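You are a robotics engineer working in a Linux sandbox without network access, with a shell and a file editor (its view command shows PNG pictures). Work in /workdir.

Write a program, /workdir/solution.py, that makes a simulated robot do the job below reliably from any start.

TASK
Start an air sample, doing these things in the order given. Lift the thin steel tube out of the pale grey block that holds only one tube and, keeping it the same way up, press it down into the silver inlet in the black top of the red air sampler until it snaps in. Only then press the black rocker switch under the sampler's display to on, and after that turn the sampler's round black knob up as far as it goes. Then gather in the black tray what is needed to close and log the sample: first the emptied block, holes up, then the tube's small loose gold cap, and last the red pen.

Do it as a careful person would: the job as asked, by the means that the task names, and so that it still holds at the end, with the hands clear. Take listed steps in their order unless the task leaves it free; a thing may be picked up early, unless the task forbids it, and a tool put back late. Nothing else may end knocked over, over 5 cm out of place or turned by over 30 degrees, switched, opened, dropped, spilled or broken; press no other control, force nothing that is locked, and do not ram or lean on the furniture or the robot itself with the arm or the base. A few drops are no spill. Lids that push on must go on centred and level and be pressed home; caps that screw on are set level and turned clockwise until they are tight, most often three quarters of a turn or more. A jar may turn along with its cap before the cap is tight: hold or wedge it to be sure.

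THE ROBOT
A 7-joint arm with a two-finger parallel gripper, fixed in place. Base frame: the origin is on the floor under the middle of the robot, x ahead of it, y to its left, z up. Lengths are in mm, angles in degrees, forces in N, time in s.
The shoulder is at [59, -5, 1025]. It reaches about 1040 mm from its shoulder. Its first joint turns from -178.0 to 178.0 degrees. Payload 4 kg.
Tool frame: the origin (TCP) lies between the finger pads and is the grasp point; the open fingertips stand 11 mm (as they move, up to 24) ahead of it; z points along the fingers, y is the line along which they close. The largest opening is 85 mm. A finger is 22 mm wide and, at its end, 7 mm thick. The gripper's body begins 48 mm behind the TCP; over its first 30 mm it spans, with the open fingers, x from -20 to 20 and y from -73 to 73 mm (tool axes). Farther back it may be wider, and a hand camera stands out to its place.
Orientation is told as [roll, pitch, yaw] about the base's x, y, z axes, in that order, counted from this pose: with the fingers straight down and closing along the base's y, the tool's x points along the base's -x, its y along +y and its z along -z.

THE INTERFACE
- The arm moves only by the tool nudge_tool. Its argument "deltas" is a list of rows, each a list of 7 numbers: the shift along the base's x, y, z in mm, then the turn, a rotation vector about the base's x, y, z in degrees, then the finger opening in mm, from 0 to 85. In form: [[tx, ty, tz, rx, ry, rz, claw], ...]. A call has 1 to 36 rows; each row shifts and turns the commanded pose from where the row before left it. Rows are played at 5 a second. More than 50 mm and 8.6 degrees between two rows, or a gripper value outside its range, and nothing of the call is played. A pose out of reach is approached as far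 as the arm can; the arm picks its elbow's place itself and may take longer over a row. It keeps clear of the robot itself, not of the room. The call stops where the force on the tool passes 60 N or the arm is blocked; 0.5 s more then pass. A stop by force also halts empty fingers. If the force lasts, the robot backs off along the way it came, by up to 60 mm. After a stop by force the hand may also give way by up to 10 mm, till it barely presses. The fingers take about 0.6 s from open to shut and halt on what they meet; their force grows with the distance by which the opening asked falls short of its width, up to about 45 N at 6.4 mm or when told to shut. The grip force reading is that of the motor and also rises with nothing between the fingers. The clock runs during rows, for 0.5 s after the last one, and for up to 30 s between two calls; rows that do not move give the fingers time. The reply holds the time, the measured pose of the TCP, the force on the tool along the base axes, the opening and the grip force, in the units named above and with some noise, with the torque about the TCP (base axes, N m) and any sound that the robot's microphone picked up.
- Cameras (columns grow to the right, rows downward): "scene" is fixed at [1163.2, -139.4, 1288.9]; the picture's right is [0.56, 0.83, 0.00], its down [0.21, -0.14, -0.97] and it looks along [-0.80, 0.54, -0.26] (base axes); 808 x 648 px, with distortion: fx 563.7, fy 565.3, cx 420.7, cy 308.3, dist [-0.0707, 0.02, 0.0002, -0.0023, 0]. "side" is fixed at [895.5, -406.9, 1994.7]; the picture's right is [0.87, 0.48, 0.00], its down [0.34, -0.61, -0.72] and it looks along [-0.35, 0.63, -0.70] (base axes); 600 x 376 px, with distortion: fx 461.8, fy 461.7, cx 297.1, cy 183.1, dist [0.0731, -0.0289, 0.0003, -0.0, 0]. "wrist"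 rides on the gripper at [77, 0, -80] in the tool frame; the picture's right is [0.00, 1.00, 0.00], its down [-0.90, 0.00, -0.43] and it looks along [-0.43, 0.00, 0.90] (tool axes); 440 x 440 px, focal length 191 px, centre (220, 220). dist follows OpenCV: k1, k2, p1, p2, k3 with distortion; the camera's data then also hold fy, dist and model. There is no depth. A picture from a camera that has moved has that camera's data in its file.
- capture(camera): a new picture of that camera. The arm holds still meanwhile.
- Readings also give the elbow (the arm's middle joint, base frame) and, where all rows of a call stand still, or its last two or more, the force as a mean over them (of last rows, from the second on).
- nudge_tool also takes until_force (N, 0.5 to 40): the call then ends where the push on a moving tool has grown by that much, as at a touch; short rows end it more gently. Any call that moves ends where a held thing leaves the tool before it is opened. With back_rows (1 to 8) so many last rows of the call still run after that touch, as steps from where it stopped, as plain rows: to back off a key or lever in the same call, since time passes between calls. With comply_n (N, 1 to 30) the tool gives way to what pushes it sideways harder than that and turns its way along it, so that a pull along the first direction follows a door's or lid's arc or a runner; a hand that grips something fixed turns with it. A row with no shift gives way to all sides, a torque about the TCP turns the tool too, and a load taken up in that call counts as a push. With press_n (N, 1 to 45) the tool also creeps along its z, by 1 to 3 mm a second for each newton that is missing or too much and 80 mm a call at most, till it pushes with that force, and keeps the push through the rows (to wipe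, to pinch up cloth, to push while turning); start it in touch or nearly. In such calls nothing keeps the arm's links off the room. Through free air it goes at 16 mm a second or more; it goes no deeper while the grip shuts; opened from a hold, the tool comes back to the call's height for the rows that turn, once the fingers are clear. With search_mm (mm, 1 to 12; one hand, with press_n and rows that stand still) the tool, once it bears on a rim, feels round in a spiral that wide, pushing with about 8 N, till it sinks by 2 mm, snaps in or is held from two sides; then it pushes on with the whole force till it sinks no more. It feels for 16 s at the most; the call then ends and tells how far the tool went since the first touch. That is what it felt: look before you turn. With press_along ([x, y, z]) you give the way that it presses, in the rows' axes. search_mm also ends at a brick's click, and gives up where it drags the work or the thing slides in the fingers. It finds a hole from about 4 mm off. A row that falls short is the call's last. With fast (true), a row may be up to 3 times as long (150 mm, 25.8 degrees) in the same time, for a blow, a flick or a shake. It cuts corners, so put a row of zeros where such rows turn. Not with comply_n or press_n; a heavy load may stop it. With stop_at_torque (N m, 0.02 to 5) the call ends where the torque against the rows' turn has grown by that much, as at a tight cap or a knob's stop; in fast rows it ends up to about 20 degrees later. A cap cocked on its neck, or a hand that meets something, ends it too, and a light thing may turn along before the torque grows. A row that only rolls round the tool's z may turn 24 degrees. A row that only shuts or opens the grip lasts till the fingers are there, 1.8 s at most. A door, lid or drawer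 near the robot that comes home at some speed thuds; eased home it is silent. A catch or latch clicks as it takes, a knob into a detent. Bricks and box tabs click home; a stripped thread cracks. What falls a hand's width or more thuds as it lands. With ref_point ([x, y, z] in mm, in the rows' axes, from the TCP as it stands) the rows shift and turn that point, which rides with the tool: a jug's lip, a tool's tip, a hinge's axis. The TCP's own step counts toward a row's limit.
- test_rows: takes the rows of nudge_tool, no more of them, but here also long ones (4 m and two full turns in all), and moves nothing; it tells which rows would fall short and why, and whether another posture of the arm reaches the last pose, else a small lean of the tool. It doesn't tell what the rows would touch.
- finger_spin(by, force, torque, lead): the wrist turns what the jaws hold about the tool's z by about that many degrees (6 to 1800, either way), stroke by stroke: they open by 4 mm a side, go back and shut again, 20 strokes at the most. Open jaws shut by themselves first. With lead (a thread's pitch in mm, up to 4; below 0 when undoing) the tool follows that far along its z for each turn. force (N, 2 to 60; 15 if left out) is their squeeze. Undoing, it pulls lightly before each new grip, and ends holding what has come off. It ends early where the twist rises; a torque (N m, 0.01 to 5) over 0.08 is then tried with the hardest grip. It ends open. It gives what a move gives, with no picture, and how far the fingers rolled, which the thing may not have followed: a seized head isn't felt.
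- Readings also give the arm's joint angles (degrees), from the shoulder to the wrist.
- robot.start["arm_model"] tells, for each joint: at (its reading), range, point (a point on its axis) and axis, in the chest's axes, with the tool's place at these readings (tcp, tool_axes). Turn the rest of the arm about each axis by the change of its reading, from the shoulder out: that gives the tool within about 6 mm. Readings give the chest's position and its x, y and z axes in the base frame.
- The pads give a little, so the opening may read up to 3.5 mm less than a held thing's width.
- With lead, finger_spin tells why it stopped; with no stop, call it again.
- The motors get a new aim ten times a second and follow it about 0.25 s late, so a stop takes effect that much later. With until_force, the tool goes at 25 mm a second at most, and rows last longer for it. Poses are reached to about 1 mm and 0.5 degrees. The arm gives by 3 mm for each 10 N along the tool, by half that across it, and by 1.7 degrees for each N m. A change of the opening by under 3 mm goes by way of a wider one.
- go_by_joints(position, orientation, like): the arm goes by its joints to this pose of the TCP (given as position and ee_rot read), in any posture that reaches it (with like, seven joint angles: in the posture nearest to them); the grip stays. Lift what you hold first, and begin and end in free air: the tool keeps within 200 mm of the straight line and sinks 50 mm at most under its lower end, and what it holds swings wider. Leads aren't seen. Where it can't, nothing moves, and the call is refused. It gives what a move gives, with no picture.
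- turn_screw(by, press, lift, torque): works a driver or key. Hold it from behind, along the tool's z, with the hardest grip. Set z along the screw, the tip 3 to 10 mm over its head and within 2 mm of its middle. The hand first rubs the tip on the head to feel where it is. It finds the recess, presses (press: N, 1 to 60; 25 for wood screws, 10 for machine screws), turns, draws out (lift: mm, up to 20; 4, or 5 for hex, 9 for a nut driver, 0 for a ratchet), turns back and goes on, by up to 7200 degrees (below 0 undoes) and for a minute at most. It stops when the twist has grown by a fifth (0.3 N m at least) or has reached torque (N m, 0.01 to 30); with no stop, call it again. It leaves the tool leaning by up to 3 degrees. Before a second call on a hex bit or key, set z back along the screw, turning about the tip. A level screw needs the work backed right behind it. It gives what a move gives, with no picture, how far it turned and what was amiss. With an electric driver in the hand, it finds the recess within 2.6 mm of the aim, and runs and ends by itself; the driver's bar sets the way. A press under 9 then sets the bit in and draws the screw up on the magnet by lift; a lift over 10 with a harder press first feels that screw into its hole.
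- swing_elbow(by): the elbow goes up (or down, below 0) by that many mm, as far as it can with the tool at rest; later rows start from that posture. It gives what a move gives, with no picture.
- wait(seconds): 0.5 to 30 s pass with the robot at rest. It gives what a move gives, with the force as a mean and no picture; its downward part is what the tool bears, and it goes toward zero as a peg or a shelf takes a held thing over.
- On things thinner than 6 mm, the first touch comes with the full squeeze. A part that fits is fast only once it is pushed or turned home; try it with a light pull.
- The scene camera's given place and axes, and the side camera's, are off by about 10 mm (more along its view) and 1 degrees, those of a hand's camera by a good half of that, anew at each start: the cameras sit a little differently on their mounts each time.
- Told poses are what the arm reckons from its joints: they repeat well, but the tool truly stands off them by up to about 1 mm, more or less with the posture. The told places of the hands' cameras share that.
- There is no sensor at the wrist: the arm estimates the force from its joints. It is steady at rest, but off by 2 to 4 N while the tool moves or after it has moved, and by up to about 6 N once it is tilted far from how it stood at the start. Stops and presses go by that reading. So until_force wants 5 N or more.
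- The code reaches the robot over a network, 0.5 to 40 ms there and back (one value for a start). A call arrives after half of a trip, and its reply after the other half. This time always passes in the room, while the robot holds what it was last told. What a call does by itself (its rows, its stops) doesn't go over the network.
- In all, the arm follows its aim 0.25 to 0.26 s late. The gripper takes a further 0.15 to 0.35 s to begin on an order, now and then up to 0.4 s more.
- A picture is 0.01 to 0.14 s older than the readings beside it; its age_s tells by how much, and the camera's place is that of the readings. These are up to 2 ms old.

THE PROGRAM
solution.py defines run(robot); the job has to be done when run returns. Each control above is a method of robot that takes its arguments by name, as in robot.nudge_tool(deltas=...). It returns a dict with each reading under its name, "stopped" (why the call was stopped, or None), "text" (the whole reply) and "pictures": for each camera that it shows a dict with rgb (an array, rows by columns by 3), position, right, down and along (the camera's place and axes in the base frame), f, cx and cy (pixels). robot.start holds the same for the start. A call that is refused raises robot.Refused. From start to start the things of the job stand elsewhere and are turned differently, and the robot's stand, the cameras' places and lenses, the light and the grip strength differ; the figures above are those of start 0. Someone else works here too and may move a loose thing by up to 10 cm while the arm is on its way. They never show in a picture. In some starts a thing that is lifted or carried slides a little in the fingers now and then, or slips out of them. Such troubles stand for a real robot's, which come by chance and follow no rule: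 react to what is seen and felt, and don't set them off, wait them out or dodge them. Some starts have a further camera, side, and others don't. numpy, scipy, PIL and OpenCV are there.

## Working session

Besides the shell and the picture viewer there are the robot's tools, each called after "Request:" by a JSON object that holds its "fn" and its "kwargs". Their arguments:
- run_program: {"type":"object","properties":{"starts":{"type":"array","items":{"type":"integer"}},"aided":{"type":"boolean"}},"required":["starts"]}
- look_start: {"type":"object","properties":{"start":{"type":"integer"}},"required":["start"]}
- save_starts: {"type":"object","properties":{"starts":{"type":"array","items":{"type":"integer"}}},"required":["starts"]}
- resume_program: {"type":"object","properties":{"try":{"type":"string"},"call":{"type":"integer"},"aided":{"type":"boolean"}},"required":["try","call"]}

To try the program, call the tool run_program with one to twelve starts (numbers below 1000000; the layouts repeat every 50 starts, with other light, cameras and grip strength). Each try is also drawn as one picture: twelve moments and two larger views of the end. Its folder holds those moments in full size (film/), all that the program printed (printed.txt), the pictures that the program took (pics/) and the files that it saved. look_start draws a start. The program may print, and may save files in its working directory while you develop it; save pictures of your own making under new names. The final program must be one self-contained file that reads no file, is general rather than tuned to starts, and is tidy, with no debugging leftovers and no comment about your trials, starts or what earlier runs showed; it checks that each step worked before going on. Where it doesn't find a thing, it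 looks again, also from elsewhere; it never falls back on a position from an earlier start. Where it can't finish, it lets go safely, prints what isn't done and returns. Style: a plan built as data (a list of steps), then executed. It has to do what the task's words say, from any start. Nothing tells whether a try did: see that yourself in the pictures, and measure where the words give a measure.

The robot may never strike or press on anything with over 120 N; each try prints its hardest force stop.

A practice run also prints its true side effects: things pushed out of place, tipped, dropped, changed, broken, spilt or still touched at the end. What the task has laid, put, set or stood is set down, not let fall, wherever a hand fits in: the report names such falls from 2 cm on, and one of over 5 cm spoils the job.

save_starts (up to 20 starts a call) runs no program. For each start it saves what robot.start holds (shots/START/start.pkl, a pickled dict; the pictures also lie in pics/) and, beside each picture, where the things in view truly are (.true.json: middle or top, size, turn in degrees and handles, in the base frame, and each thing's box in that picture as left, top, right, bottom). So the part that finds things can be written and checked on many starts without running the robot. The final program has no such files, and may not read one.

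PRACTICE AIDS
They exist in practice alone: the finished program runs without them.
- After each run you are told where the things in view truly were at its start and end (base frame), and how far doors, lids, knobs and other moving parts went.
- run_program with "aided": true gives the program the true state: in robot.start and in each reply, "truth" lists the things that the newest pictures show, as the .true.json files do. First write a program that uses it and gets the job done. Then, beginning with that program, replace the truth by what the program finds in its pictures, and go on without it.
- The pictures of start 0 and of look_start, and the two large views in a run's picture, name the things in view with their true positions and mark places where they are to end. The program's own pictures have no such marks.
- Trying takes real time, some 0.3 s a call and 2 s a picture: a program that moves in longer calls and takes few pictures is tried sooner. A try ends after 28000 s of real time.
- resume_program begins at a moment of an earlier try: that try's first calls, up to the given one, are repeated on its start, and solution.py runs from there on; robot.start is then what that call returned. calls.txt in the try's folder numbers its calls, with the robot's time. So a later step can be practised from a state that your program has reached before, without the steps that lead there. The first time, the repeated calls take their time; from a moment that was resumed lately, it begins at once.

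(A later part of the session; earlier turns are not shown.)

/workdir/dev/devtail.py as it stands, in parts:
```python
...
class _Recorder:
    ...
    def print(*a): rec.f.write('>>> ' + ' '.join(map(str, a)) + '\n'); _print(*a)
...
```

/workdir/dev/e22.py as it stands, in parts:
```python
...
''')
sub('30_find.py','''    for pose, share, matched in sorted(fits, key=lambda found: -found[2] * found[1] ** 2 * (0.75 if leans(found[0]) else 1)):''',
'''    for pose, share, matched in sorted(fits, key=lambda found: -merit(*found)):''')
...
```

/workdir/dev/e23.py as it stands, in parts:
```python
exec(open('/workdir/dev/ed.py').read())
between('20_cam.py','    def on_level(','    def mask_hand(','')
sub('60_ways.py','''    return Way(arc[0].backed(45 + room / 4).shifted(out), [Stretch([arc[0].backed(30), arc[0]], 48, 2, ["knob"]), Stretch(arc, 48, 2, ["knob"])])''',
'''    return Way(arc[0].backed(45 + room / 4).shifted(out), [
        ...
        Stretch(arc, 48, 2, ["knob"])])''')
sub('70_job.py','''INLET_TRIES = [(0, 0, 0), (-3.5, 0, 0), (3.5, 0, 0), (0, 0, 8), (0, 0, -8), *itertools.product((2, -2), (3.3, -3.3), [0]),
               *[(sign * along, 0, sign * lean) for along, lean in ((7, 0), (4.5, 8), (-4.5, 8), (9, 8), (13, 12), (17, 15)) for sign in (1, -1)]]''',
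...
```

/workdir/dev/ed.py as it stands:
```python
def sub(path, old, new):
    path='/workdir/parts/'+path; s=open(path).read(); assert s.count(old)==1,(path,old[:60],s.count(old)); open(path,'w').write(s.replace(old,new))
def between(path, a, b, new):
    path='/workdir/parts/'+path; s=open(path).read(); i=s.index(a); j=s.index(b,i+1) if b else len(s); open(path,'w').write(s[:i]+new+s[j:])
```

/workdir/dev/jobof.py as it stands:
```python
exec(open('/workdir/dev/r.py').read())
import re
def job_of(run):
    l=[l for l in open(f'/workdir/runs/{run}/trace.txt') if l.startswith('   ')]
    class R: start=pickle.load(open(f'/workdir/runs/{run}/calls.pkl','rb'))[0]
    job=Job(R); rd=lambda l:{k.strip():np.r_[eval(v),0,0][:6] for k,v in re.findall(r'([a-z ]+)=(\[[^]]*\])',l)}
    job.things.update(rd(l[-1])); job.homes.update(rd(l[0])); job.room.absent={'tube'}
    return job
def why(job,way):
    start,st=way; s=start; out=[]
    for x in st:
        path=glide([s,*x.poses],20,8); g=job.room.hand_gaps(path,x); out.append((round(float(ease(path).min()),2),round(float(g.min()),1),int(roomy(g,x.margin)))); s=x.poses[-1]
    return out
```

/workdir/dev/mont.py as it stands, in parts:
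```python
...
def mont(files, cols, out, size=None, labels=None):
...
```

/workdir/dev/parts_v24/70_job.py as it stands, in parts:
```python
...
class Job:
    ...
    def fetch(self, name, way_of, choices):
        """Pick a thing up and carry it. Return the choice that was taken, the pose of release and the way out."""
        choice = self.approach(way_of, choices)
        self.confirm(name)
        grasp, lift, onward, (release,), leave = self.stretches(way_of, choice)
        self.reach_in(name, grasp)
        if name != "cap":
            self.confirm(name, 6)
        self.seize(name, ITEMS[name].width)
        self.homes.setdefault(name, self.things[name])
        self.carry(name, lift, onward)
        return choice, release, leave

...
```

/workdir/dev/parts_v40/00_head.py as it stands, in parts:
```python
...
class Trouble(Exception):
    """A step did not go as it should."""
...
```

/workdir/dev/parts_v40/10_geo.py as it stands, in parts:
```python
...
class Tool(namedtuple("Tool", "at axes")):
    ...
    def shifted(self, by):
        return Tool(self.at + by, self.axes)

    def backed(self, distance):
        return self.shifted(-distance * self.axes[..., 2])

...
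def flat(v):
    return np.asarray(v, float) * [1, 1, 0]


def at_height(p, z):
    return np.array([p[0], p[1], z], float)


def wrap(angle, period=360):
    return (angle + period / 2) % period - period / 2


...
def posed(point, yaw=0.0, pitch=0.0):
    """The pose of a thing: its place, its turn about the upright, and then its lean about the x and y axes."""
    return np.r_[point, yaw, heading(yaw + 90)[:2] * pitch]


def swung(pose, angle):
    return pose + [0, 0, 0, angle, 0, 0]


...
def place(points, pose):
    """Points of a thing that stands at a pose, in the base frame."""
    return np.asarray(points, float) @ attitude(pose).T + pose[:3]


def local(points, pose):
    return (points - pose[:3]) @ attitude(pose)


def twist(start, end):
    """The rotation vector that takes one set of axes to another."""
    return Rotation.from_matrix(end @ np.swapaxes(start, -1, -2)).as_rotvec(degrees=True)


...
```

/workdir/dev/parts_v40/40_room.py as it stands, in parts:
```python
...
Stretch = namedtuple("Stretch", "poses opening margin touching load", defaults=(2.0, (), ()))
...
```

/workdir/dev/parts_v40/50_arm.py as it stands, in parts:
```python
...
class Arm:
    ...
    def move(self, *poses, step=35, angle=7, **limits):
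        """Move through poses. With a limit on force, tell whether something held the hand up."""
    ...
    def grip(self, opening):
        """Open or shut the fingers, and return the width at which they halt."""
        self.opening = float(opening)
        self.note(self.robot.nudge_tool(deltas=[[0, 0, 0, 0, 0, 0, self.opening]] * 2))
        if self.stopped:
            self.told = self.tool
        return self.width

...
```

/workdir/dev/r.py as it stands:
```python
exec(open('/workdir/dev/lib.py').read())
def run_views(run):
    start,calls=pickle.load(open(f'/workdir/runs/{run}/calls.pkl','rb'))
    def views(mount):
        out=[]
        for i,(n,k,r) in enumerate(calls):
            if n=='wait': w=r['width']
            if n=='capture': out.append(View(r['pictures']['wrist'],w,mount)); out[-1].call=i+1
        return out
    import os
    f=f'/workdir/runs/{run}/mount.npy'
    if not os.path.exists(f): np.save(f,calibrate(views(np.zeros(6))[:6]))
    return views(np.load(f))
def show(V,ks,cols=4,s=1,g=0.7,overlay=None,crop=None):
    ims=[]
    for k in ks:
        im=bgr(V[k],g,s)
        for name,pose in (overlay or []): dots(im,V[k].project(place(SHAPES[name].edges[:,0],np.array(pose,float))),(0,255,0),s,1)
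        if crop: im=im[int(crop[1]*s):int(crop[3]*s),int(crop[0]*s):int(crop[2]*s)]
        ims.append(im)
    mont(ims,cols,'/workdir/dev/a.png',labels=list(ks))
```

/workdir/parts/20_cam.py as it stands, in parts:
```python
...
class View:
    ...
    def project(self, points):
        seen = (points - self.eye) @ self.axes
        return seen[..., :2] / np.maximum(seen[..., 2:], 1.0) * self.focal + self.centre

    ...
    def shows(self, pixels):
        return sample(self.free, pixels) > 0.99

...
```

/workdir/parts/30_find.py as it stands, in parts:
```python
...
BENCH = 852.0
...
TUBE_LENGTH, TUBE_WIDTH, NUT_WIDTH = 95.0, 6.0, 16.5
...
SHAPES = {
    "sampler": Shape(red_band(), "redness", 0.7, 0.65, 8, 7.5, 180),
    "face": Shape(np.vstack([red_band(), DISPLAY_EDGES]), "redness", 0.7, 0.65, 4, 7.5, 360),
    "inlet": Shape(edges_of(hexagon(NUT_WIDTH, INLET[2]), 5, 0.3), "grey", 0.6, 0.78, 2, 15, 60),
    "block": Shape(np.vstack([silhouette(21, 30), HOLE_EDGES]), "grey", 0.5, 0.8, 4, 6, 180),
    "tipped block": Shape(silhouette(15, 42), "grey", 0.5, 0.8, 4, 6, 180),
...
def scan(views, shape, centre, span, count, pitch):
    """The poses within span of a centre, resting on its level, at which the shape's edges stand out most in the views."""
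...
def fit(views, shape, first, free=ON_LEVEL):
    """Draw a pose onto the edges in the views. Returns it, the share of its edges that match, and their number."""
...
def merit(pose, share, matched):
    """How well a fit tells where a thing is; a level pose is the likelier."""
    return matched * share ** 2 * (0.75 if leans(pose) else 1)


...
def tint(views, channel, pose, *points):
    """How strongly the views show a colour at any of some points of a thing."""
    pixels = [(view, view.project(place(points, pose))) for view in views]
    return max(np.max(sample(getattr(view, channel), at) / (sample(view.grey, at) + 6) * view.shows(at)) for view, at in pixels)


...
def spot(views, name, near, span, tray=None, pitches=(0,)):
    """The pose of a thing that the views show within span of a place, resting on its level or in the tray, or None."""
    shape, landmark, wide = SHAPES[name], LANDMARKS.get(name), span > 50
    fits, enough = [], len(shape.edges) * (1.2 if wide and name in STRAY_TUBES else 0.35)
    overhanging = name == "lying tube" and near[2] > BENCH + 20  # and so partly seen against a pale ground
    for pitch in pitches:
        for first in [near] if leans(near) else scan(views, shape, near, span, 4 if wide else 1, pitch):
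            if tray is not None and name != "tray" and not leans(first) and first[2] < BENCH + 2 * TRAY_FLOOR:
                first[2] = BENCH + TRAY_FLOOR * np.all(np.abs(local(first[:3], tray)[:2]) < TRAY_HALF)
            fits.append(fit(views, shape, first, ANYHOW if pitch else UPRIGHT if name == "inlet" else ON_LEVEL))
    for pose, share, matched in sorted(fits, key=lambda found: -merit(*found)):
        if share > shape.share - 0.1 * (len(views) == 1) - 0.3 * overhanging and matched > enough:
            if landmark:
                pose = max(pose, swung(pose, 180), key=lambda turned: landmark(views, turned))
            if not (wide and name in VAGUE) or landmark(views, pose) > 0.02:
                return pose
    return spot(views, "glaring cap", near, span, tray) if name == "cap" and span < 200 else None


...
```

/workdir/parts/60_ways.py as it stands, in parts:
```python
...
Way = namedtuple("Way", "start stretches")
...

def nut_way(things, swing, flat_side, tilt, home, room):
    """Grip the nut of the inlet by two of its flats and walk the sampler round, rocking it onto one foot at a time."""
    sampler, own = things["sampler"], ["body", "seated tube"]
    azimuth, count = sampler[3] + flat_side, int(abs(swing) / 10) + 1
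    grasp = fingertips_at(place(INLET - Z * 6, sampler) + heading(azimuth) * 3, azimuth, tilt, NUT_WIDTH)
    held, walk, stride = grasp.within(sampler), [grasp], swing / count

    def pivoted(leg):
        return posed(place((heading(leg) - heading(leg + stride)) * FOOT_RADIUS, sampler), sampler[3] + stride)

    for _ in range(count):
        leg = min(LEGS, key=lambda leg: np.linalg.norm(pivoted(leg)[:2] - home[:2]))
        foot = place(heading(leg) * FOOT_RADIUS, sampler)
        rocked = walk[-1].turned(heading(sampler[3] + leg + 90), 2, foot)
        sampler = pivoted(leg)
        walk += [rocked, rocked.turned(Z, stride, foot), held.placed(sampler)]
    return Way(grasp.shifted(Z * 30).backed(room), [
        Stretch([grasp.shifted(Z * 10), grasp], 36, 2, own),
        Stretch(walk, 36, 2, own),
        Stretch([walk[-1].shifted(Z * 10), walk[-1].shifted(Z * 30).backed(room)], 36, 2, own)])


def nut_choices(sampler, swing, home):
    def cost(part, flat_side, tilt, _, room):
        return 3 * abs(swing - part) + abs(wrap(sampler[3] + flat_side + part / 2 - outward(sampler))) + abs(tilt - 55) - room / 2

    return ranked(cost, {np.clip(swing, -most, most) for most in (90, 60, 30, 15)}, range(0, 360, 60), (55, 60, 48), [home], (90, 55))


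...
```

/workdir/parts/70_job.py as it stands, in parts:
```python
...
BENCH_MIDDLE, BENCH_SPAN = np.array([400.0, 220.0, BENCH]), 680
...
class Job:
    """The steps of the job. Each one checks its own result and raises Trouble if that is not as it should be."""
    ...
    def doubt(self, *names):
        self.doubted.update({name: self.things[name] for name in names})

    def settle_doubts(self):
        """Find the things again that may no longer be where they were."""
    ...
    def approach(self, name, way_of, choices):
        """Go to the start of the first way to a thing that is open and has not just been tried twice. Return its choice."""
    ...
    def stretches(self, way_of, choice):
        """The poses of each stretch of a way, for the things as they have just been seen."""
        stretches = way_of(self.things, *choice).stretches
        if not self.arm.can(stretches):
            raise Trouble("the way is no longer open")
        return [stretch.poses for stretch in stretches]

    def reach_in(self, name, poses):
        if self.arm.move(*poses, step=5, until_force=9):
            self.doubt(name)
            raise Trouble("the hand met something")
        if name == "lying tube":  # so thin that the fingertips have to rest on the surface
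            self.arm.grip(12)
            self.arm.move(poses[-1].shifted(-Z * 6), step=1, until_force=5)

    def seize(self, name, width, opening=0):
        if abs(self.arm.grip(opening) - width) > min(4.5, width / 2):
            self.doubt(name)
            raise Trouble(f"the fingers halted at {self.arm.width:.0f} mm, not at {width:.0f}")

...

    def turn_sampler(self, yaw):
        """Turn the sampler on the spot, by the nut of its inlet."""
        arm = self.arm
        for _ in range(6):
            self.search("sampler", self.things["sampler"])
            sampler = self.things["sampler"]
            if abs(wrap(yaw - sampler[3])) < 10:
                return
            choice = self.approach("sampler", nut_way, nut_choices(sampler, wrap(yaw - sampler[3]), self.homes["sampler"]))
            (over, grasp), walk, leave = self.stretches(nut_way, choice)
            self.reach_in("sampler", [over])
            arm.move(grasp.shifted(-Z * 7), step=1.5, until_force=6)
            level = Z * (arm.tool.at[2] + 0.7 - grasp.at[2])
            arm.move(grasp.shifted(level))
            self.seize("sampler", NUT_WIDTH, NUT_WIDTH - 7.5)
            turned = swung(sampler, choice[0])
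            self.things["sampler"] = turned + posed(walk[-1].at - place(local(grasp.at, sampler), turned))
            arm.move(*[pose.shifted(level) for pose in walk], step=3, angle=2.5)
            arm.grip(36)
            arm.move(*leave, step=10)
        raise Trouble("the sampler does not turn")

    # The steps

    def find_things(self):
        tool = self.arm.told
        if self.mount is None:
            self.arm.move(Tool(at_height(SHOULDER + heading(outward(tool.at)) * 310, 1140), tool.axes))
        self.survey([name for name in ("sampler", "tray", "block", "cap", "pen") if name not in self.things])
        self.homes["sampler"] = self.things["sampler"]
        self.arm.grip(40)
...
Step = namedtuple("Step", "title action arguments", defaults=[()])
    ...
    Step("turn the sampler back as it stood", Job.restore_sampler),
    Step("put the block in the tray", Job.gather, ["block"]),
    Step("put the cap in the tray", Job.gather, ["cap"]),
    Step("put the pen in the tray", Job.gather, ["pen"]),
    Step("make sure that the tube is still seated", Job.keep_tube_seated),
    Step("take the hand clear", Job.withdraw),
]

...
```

View /workdir/runs/044_start203/film.png

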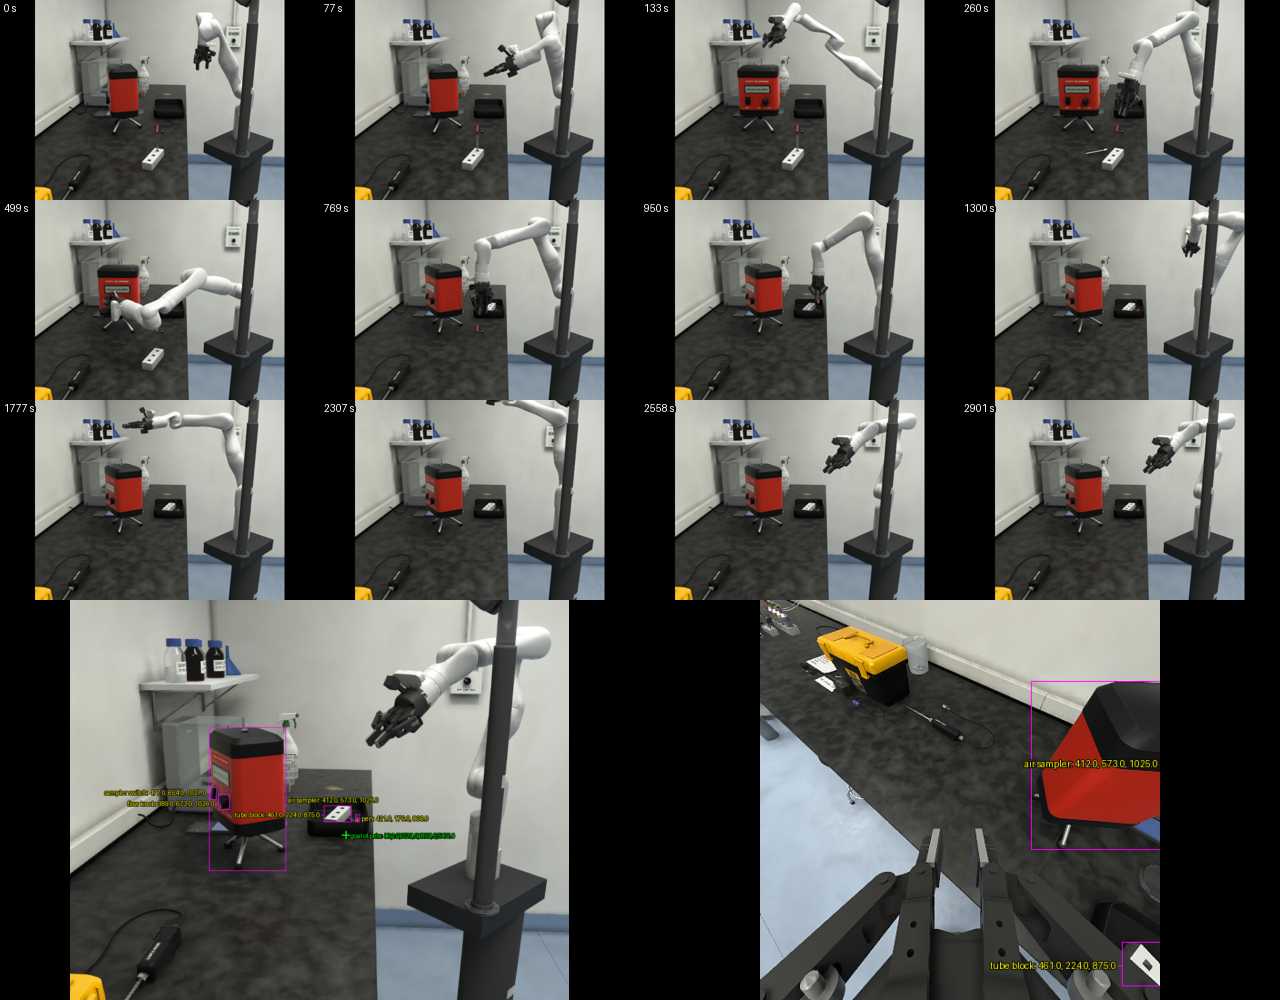

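```bash
cd /workdir && cat > dev/t38.py <<'EOF'
exec(open('/workdir/dev/jobof.py').read())
V=run_views('044_start138')
cap=posed([450,180,852.])
ims=[]
for k in range(12):
    v=V[k]; p=v.project(cap[:3]+Z*12); sh=v.shows(p[None])[0]
    print(k,np.round(p),sh,round(np.linalg.norm(v.eye-cap[:3])), 'tint',round(float(tint([v],'goldness',cap,Z*12)),2), np.round(v.colour[int(np.clip(p[1],0,439)),int(np.clip(p[0],0,439))]))
    x,y=np.clip(p,20,419).astype(int)
    ims.append(cv2.resize(bgr(v,0.7,1)[y-20:y+20,x-20:x+20],(240,240),interpolation=cv2.INTER_NEAREST))
mont(ims,6,'/workdir/dev/a.png',labels=list(range(12)))
for n in (6,12):
    vs=V[:n]; sh=SHAPES['cap']
    for f in scan(vs,sh,BENCH_MIDDLE,BENCH_SPAN,8,0):
        p,s,m=fit(vs,sh,f); print(n,np.round(p[:4]),round(s,2),m)
    print('true',fit(vs,sh,cap)[1:], fit(vs,sh,posed([450,180,852.],30))[1:])
EOF
python dev/t38.py
```

```text
0 [143. 233.] True 575 tint 0.05 [252. 251. 239.]
1 [249. 215.] True 544 tint 0.37 [254. 252. 164.]
2 [336. 259.] True 617 tint 0.44 [187. 155.  88.]
3 [390. 412.] False 637 tint 0.0 [85. 79. 74.]
4 [269. 330.] True 544 tint 0.37 [254. 254. 167.]
5 [158. 335.] True 550 tint 0.06 [255. 255. 238.]
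6 [ 21. 386.] False 637 tint 0.0 [44. 41. 40.]
7 [103. 301.] False 440 tint 0.0 [167. 158. 149.]
8 [222. 268.] True 386 tint 0.08 [255. 255. 237.]
9 [342. 301.] False 442 tint 0.0 [192. 181. 171.]
10 [471. 475.] False 617 tint -0.0 [39. 37. 39.]
11 [143. 232.] True 575 tint 0.04 [253. 253. 245.]
6 [449. 180. 852.  30.] 0.63 38
6 [771. -25. 852.  -8.] 0.4 19
6 [ 784. -136.  852.   -0.] 0.47 17
6 [ 792. -137.  852.    2.] 0.39 14
6 [795. -24. 852. -12.] 0.35 17
6 [781. -24. 852. -11.] 0.35 17
6 [799. -24. 852. -11.] 0.35 17
6 [ 747. -102.  852.   22.] 0.48 21
true (np.float64(0.7333333333333333), np.int64(44)) (np.float64(0.65), np.int64(39))
12 [449. 179. 852.  -1.] 0.56 47
12 [770. -24. 852.  -3.] 0.43 41
12 [789. -24. 852.  -4.] 0.38 36
12 [798. -24. 852.  -2.] 0.41 39
12 [ 782. -136.  852.    0.] 0.36 30
12 [786. -24. 852.  -8.] 0.38 36
12 [ 795. -136.  852.   -9.] 0.37 31
12 [ 768. -135.  852.  -17.] 0.42 35
true (np.float64(0.5357142857142857), np.int64(45)) (np.float64(0.5119047619047619), np.int64(43))
```

View /workdir/dev/a.png

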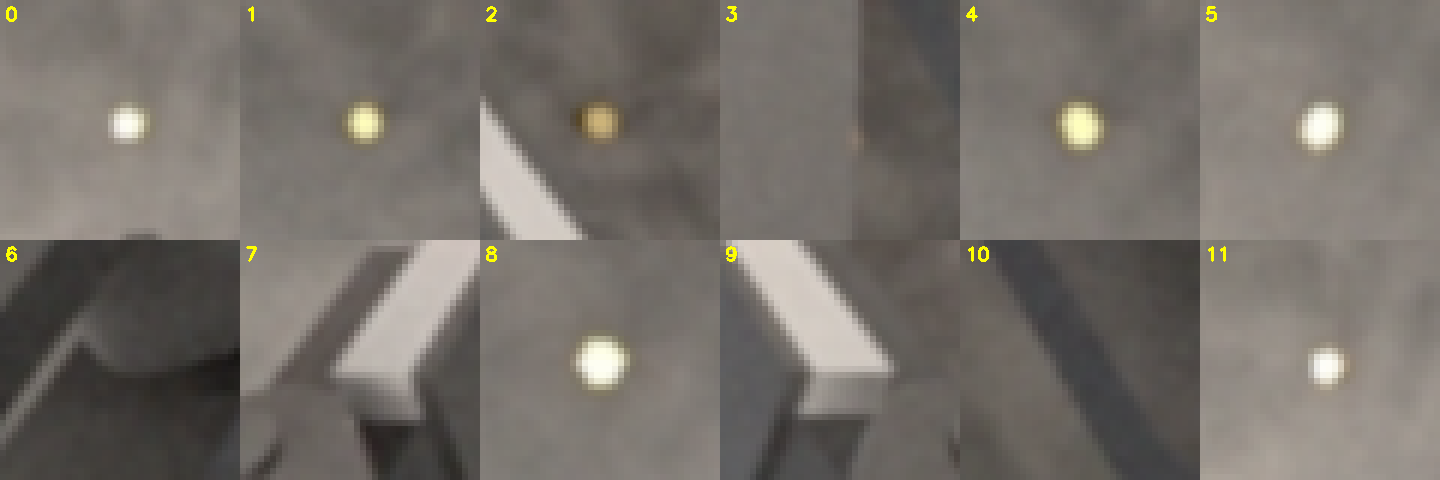

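```bash
cd /workdir && cat > dev/e24.py <<'EOF'
exec(open('/workdir/dev/ed.py').read())
sub('30_find.py','''    for pose, share, matched in sorted(fits, key=lambda found: -merit(*found)):
''','''    fits.sort(key=lambda found: -merit(*found))
    for pose, share, matched in fits:
''')
sub('30_find.py','''    return spot(views, "glaring cap", near, span, tray) if name == "cap" and span < 200 else None
''','''    if name != "cap":
        return None
    centre, radius = (near, span) if span < 200 else (at_height(fits[0][0], BENCH), 60)
    return spot(views, "glaring cap", centre, radius, tray)
''')
between('70_job.py','    def turn_sampler(','    # The steps','''    def turn_sampler(self, yaw):
        """Turn the sampler on the spot, by the nut of its inlet."""
        arm = self.arm
        self.doubt("sampler")
        for _ in range(6):
            self.settle_doubts()
            sampler = self.things["sampler"]
            if abs(wrap(yaw - sampler[3])) < 10:
                return
            choice = self.approach("sampler", nut_way, nut_choices(sampler, wrap(yaw - sampler[3]), self.homes["sampler"]))
            (over, grasp), walk, _ = self.stretches(nut_way, choice)
            self.reach_in("sampler", [over])
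            arm.move(grasp.shifted(-Z * 7), step=1.5, until_force=6)
            level = Z * (arm.tool.at[2] + 0.7 - grasp.at[2])
            arm.move(grasp.shifted(level))
            try:
                self.seize("sampler", NUT_WIDTH, NUT_WIDTH - 7.5)
                arm.move(*[pose.shifted(level) for pose in walk], step=3, angle=2.5)
            finally:
                arm.grip(36)
                turned = swung(sampler, twist(grasp.axes, arm.told.axes)[2])
                self.things["sampler"] = turned + posed(flat(arm.told.at - place(local(grasp.at, sampler), turned)))
                self.doubt("sampler")
                arm.move(*off_nut(arm.told, choice[-1]), step=10)
        raise Trouble("the sampler does not turn")

''')
sub('60_ways.py','''def nut_way(''','''def off_nut(tool, room):
    return [tool.shifted(Z * 10), tool.shifted(Z * 30).backed(room)]


def nut_way(''')
sub('60_ways.py','''    return Way(grasp.shifted(Z * 30).backed(room), [
        Stretch([grasp.shifted(Z * 10), grasp], 36, 2, own),
        Stretch(walk, 36, 2, own),
        Stretch([walk[-1].shifted(Z * 10), walk[-1].shifted(Z * 30).backed(room)], 36, 2, own)])
''','''    over, start = off_nut(grasp, room)
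    return Way(start, [Stretch(poses, 36, 2, own) for poses in ([over, grasp], walk, off_nut(walk[-1], room))])
''')
sub('70_job.py','''    Step("put the block in the tray", Job.gather, ["block"]),
''','''    Step("make sure that the tube is still seated", Job.keep_tube_seated),
    Step("put the block in the tray", Job.gather, ["block"]),
''')
sub('70_job.py','''    Step("make sure that the tube is still seated", Job.keep_tube_seated),
    Step("take the hand clear"''','''    Step("make sure that the tube has stayed seated", Job.keep_tube_seated),
    Step("take the hand clear"''')
EOF
python dev/e24.py && ./build.sh && cat > dev/t39.py <<'EOF'
exec(open('/workdir/dev/jobof.py').read())
import time
V=run_views('044_start138')
for n in (6,12):
    t=time.time(); print(spot(V[:n],'cap',posed(BENCH_MIDDLE),BENCH_SPAN), time.time()-t)
EOF
python dev/t39.py; dev/tr.sh 044_start203 "== bring" 60 | head -70
```

```text
1765 solution.py
[449.3  179.61 852.    -1.66   0.     0.  ] 0.3608732223510742
[449.35 179.57 852.    -1.05   0.     0.  ] 0.6773831844329834
== bring the sampler's controls within reach
37 nudge 13 t=57.8 p=[434.7,324.9,1178.3] F=[-0.2,1.2,2.4] w=40.4
39 picture 6
50 picture 7
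57 nudge 2 t=92.4 p=[345.7,547.7,1296.3] F=[-0.4,2.2,0.8] w=35.6
-- nut_way (np.float64(74.90170862383036),240,55,array([414.07686986,596.48561753,852.        ,155.00851873,
         0.        ,  0.        ]),90)
58 nudge 21 t=97.2 p=[406.8,590.7,1224.8] F=[-0.4,0.3,2.1] w=35.6
59 nudge 12 t=100.3 p=[406.2,590.3,1212.2] F=[-0.4,2.0,2.6] w=35.6  stopped in row 12: the force on the tool changed by as much as was asked; the commanded pose now lies on the r
60 nudge 1 t=101.0 p=[406.3,590.2,1212.3] F=[-1.8,1.4,2.7] w=35.6
61 nudge 2 t=102.8 p=[406.2,590.5,1213.0] F=[1.0,2.3,0.3] w=15.6
62 nudge 36 t=110.5 p=[397.1,588.2,1214.9] F=[3.2,-3.5,1.5] w=15.6
63 nudge 36 t=118.2 p=[404.1,572.6,1213.2] F=[-0.1,6.5,0.1] w=15.6
64 nudge 36 t=126.0 p=[419.4,580.0,1214.1] F=[5.7,1.2,0.9] w=15.6
65 nudge 11 t=128.7 p=[423.4,597.4,1213.2] F=[-0.1,4.2,1.9] w=15.6
66 nudge 2 t=129.8 p=[424.8,596.4,1213.0] F=[-1.2,2.1,3.8] w=36.4
67 nudge 13 t=132.9 p=[450.1,526.6,1296.3] F=[-0.8,2.0,1.3] w=36.4
69 nudge 7 t=135.2 p=[441.0,334.5,1178.4] F=[0.1,0.8,2.3] w=36.4
71 picture 8
78 picture 9
   tray=[460.5,226.6,852.0,139.6,0.0,0.0] block=[30.3,696.6,852.0,117.8,0.0,0.0] cap=[228.1,481.6,852.0,26.3,0.0,0.0] pen=[286.8,465.4,852.0,316.4,0.0,0.0] sampler=[420.9,606.6,852.0,229.1,0
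== press the tube into the inlet
88 picture 10
97 picture 11
124 nudge 2 t=237.0 p=[50.9,554.2,954.4] F=[-0.4,2.0,1.5] w=40.4
-- tube_way (70,0,0,0.5,0)
126 picture 12
127 nudge 21 t=242.9 p=[49.0,652.6,924.8] F=[0.6,1.6,2.2] w=40.4
128 nudge 2 t=244.4 p=[49.2,652.6,924.7] F=[-0.1,0.7,2.0] w=6.0
129 nudge 5 t=245.9 p=[49.7,653.0,970.4] F=[-0.4,1.9,0.5] w=6.0
130 nudge 22 t=248.9 p=[174.7,635.3,1211.4] F=[-1.0,2.2,0.6] w=0.0 ['heard: thud'] stopped in row 13: the held thing left the tool; the commanded pose is now the measured one
>>> press the tube into the inlet: stopped in row 13: the held thing left the tool; the commanded pose is now the measured one
131 nudge 2 t=249.8 p=[175.2,635.2,1210.0] F=[-0.2,1.3,1.6] w=0.0
132 nudge 2 t=251.1 p=[175.1,635.2,1209.9] F=[0.4,2.2,2.4] w=14.0
139 picture 13
144 picture 14
146 nudge 7 t=276.8 p=[208.7,507.6,1041.2] F=[-0.1,0.9,1.1] w=14.0
148 picture 15
155 go_by_joints REFUSED it found no way there; nothing moved
163 picture 16
165 nudge 5 t=318.4 p=[129.3,674.9,978.0] F=[-0.8,0.9,1.6] w=14.0
166 nudge 2 t=319.9 p=[130.0,674.3,978.3] F=[-0.8,0.8,0.2] w=30.0
-- gather_way ('lying tube',Grip(side=0,tilt=18,lean=0,skew=0,spot=8,opening=30),(0,0,90),180,70,44)
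168 picture 17
169 nudge 21 t=325.8 p=[140.6,704.3,877.9] F=[-1.3,1.2,2.4] w=30.0
170 nudge 2 t=327.3 p=[140.5,704.4,878.6] F=[-0.6,0.5,3.5] w=12.3
171 nudge 7 t=328.8 p=[140.6,704.1,878.6] F=[-1.0,0.7,2.1] w=12.0  stopped in row 5: the force on the tool changed by as much as was asked; the commanded pose now lies on the ro
172 nudge 2 t=330.1 p=[140.5,704.0,878.5] F=[-0.9,0.8,1.9] w=6.4
173 nudge 3 t=331.2 p=[140.3,704.2,906.8] F=[-0.2,1.4,0.6] w=6.4
174 nudge 23 t=336.3 p=[461.7,227.6,953.0] F=[-1.8,2.9,0.8] w=6.4
175 nudge 10 t=338.9 p=[461.8,227.8,906.7] F=[-0.8,-0.3,2.2] w=6.4
176 nudge 18 t=341.9 p=[461.0,227.4,882.3] F=[-1.4,-0.6,3.9] w=6.4  stopped in row 12: the force on the tool changed by as much as was asked; the commanded pose now lies on the r
177 nudge 2 t=343.2 p=[461.7,228.2,882.2] F=[-0.6,-0.6,1.0] w=20.0
178 nudge 8 t=345.3 p=[440.2,202.2,987.4] F=[0.5,0.6,0.0] w=20.0
180 picture 18
189 picture 19
198 picture 20
207 nudge 2 t=396.9 p=[478.6,247.5,986.1] F=[-0.6,0.2,-0.3] w=26.0
-- lying_tube_way (86,0,0.6,0)
209 picture 21
210 nudge 21 t=402.8 p=[472.1,241.8,880.7] F=[-0.6,0.6,2.3] w=26.0
```

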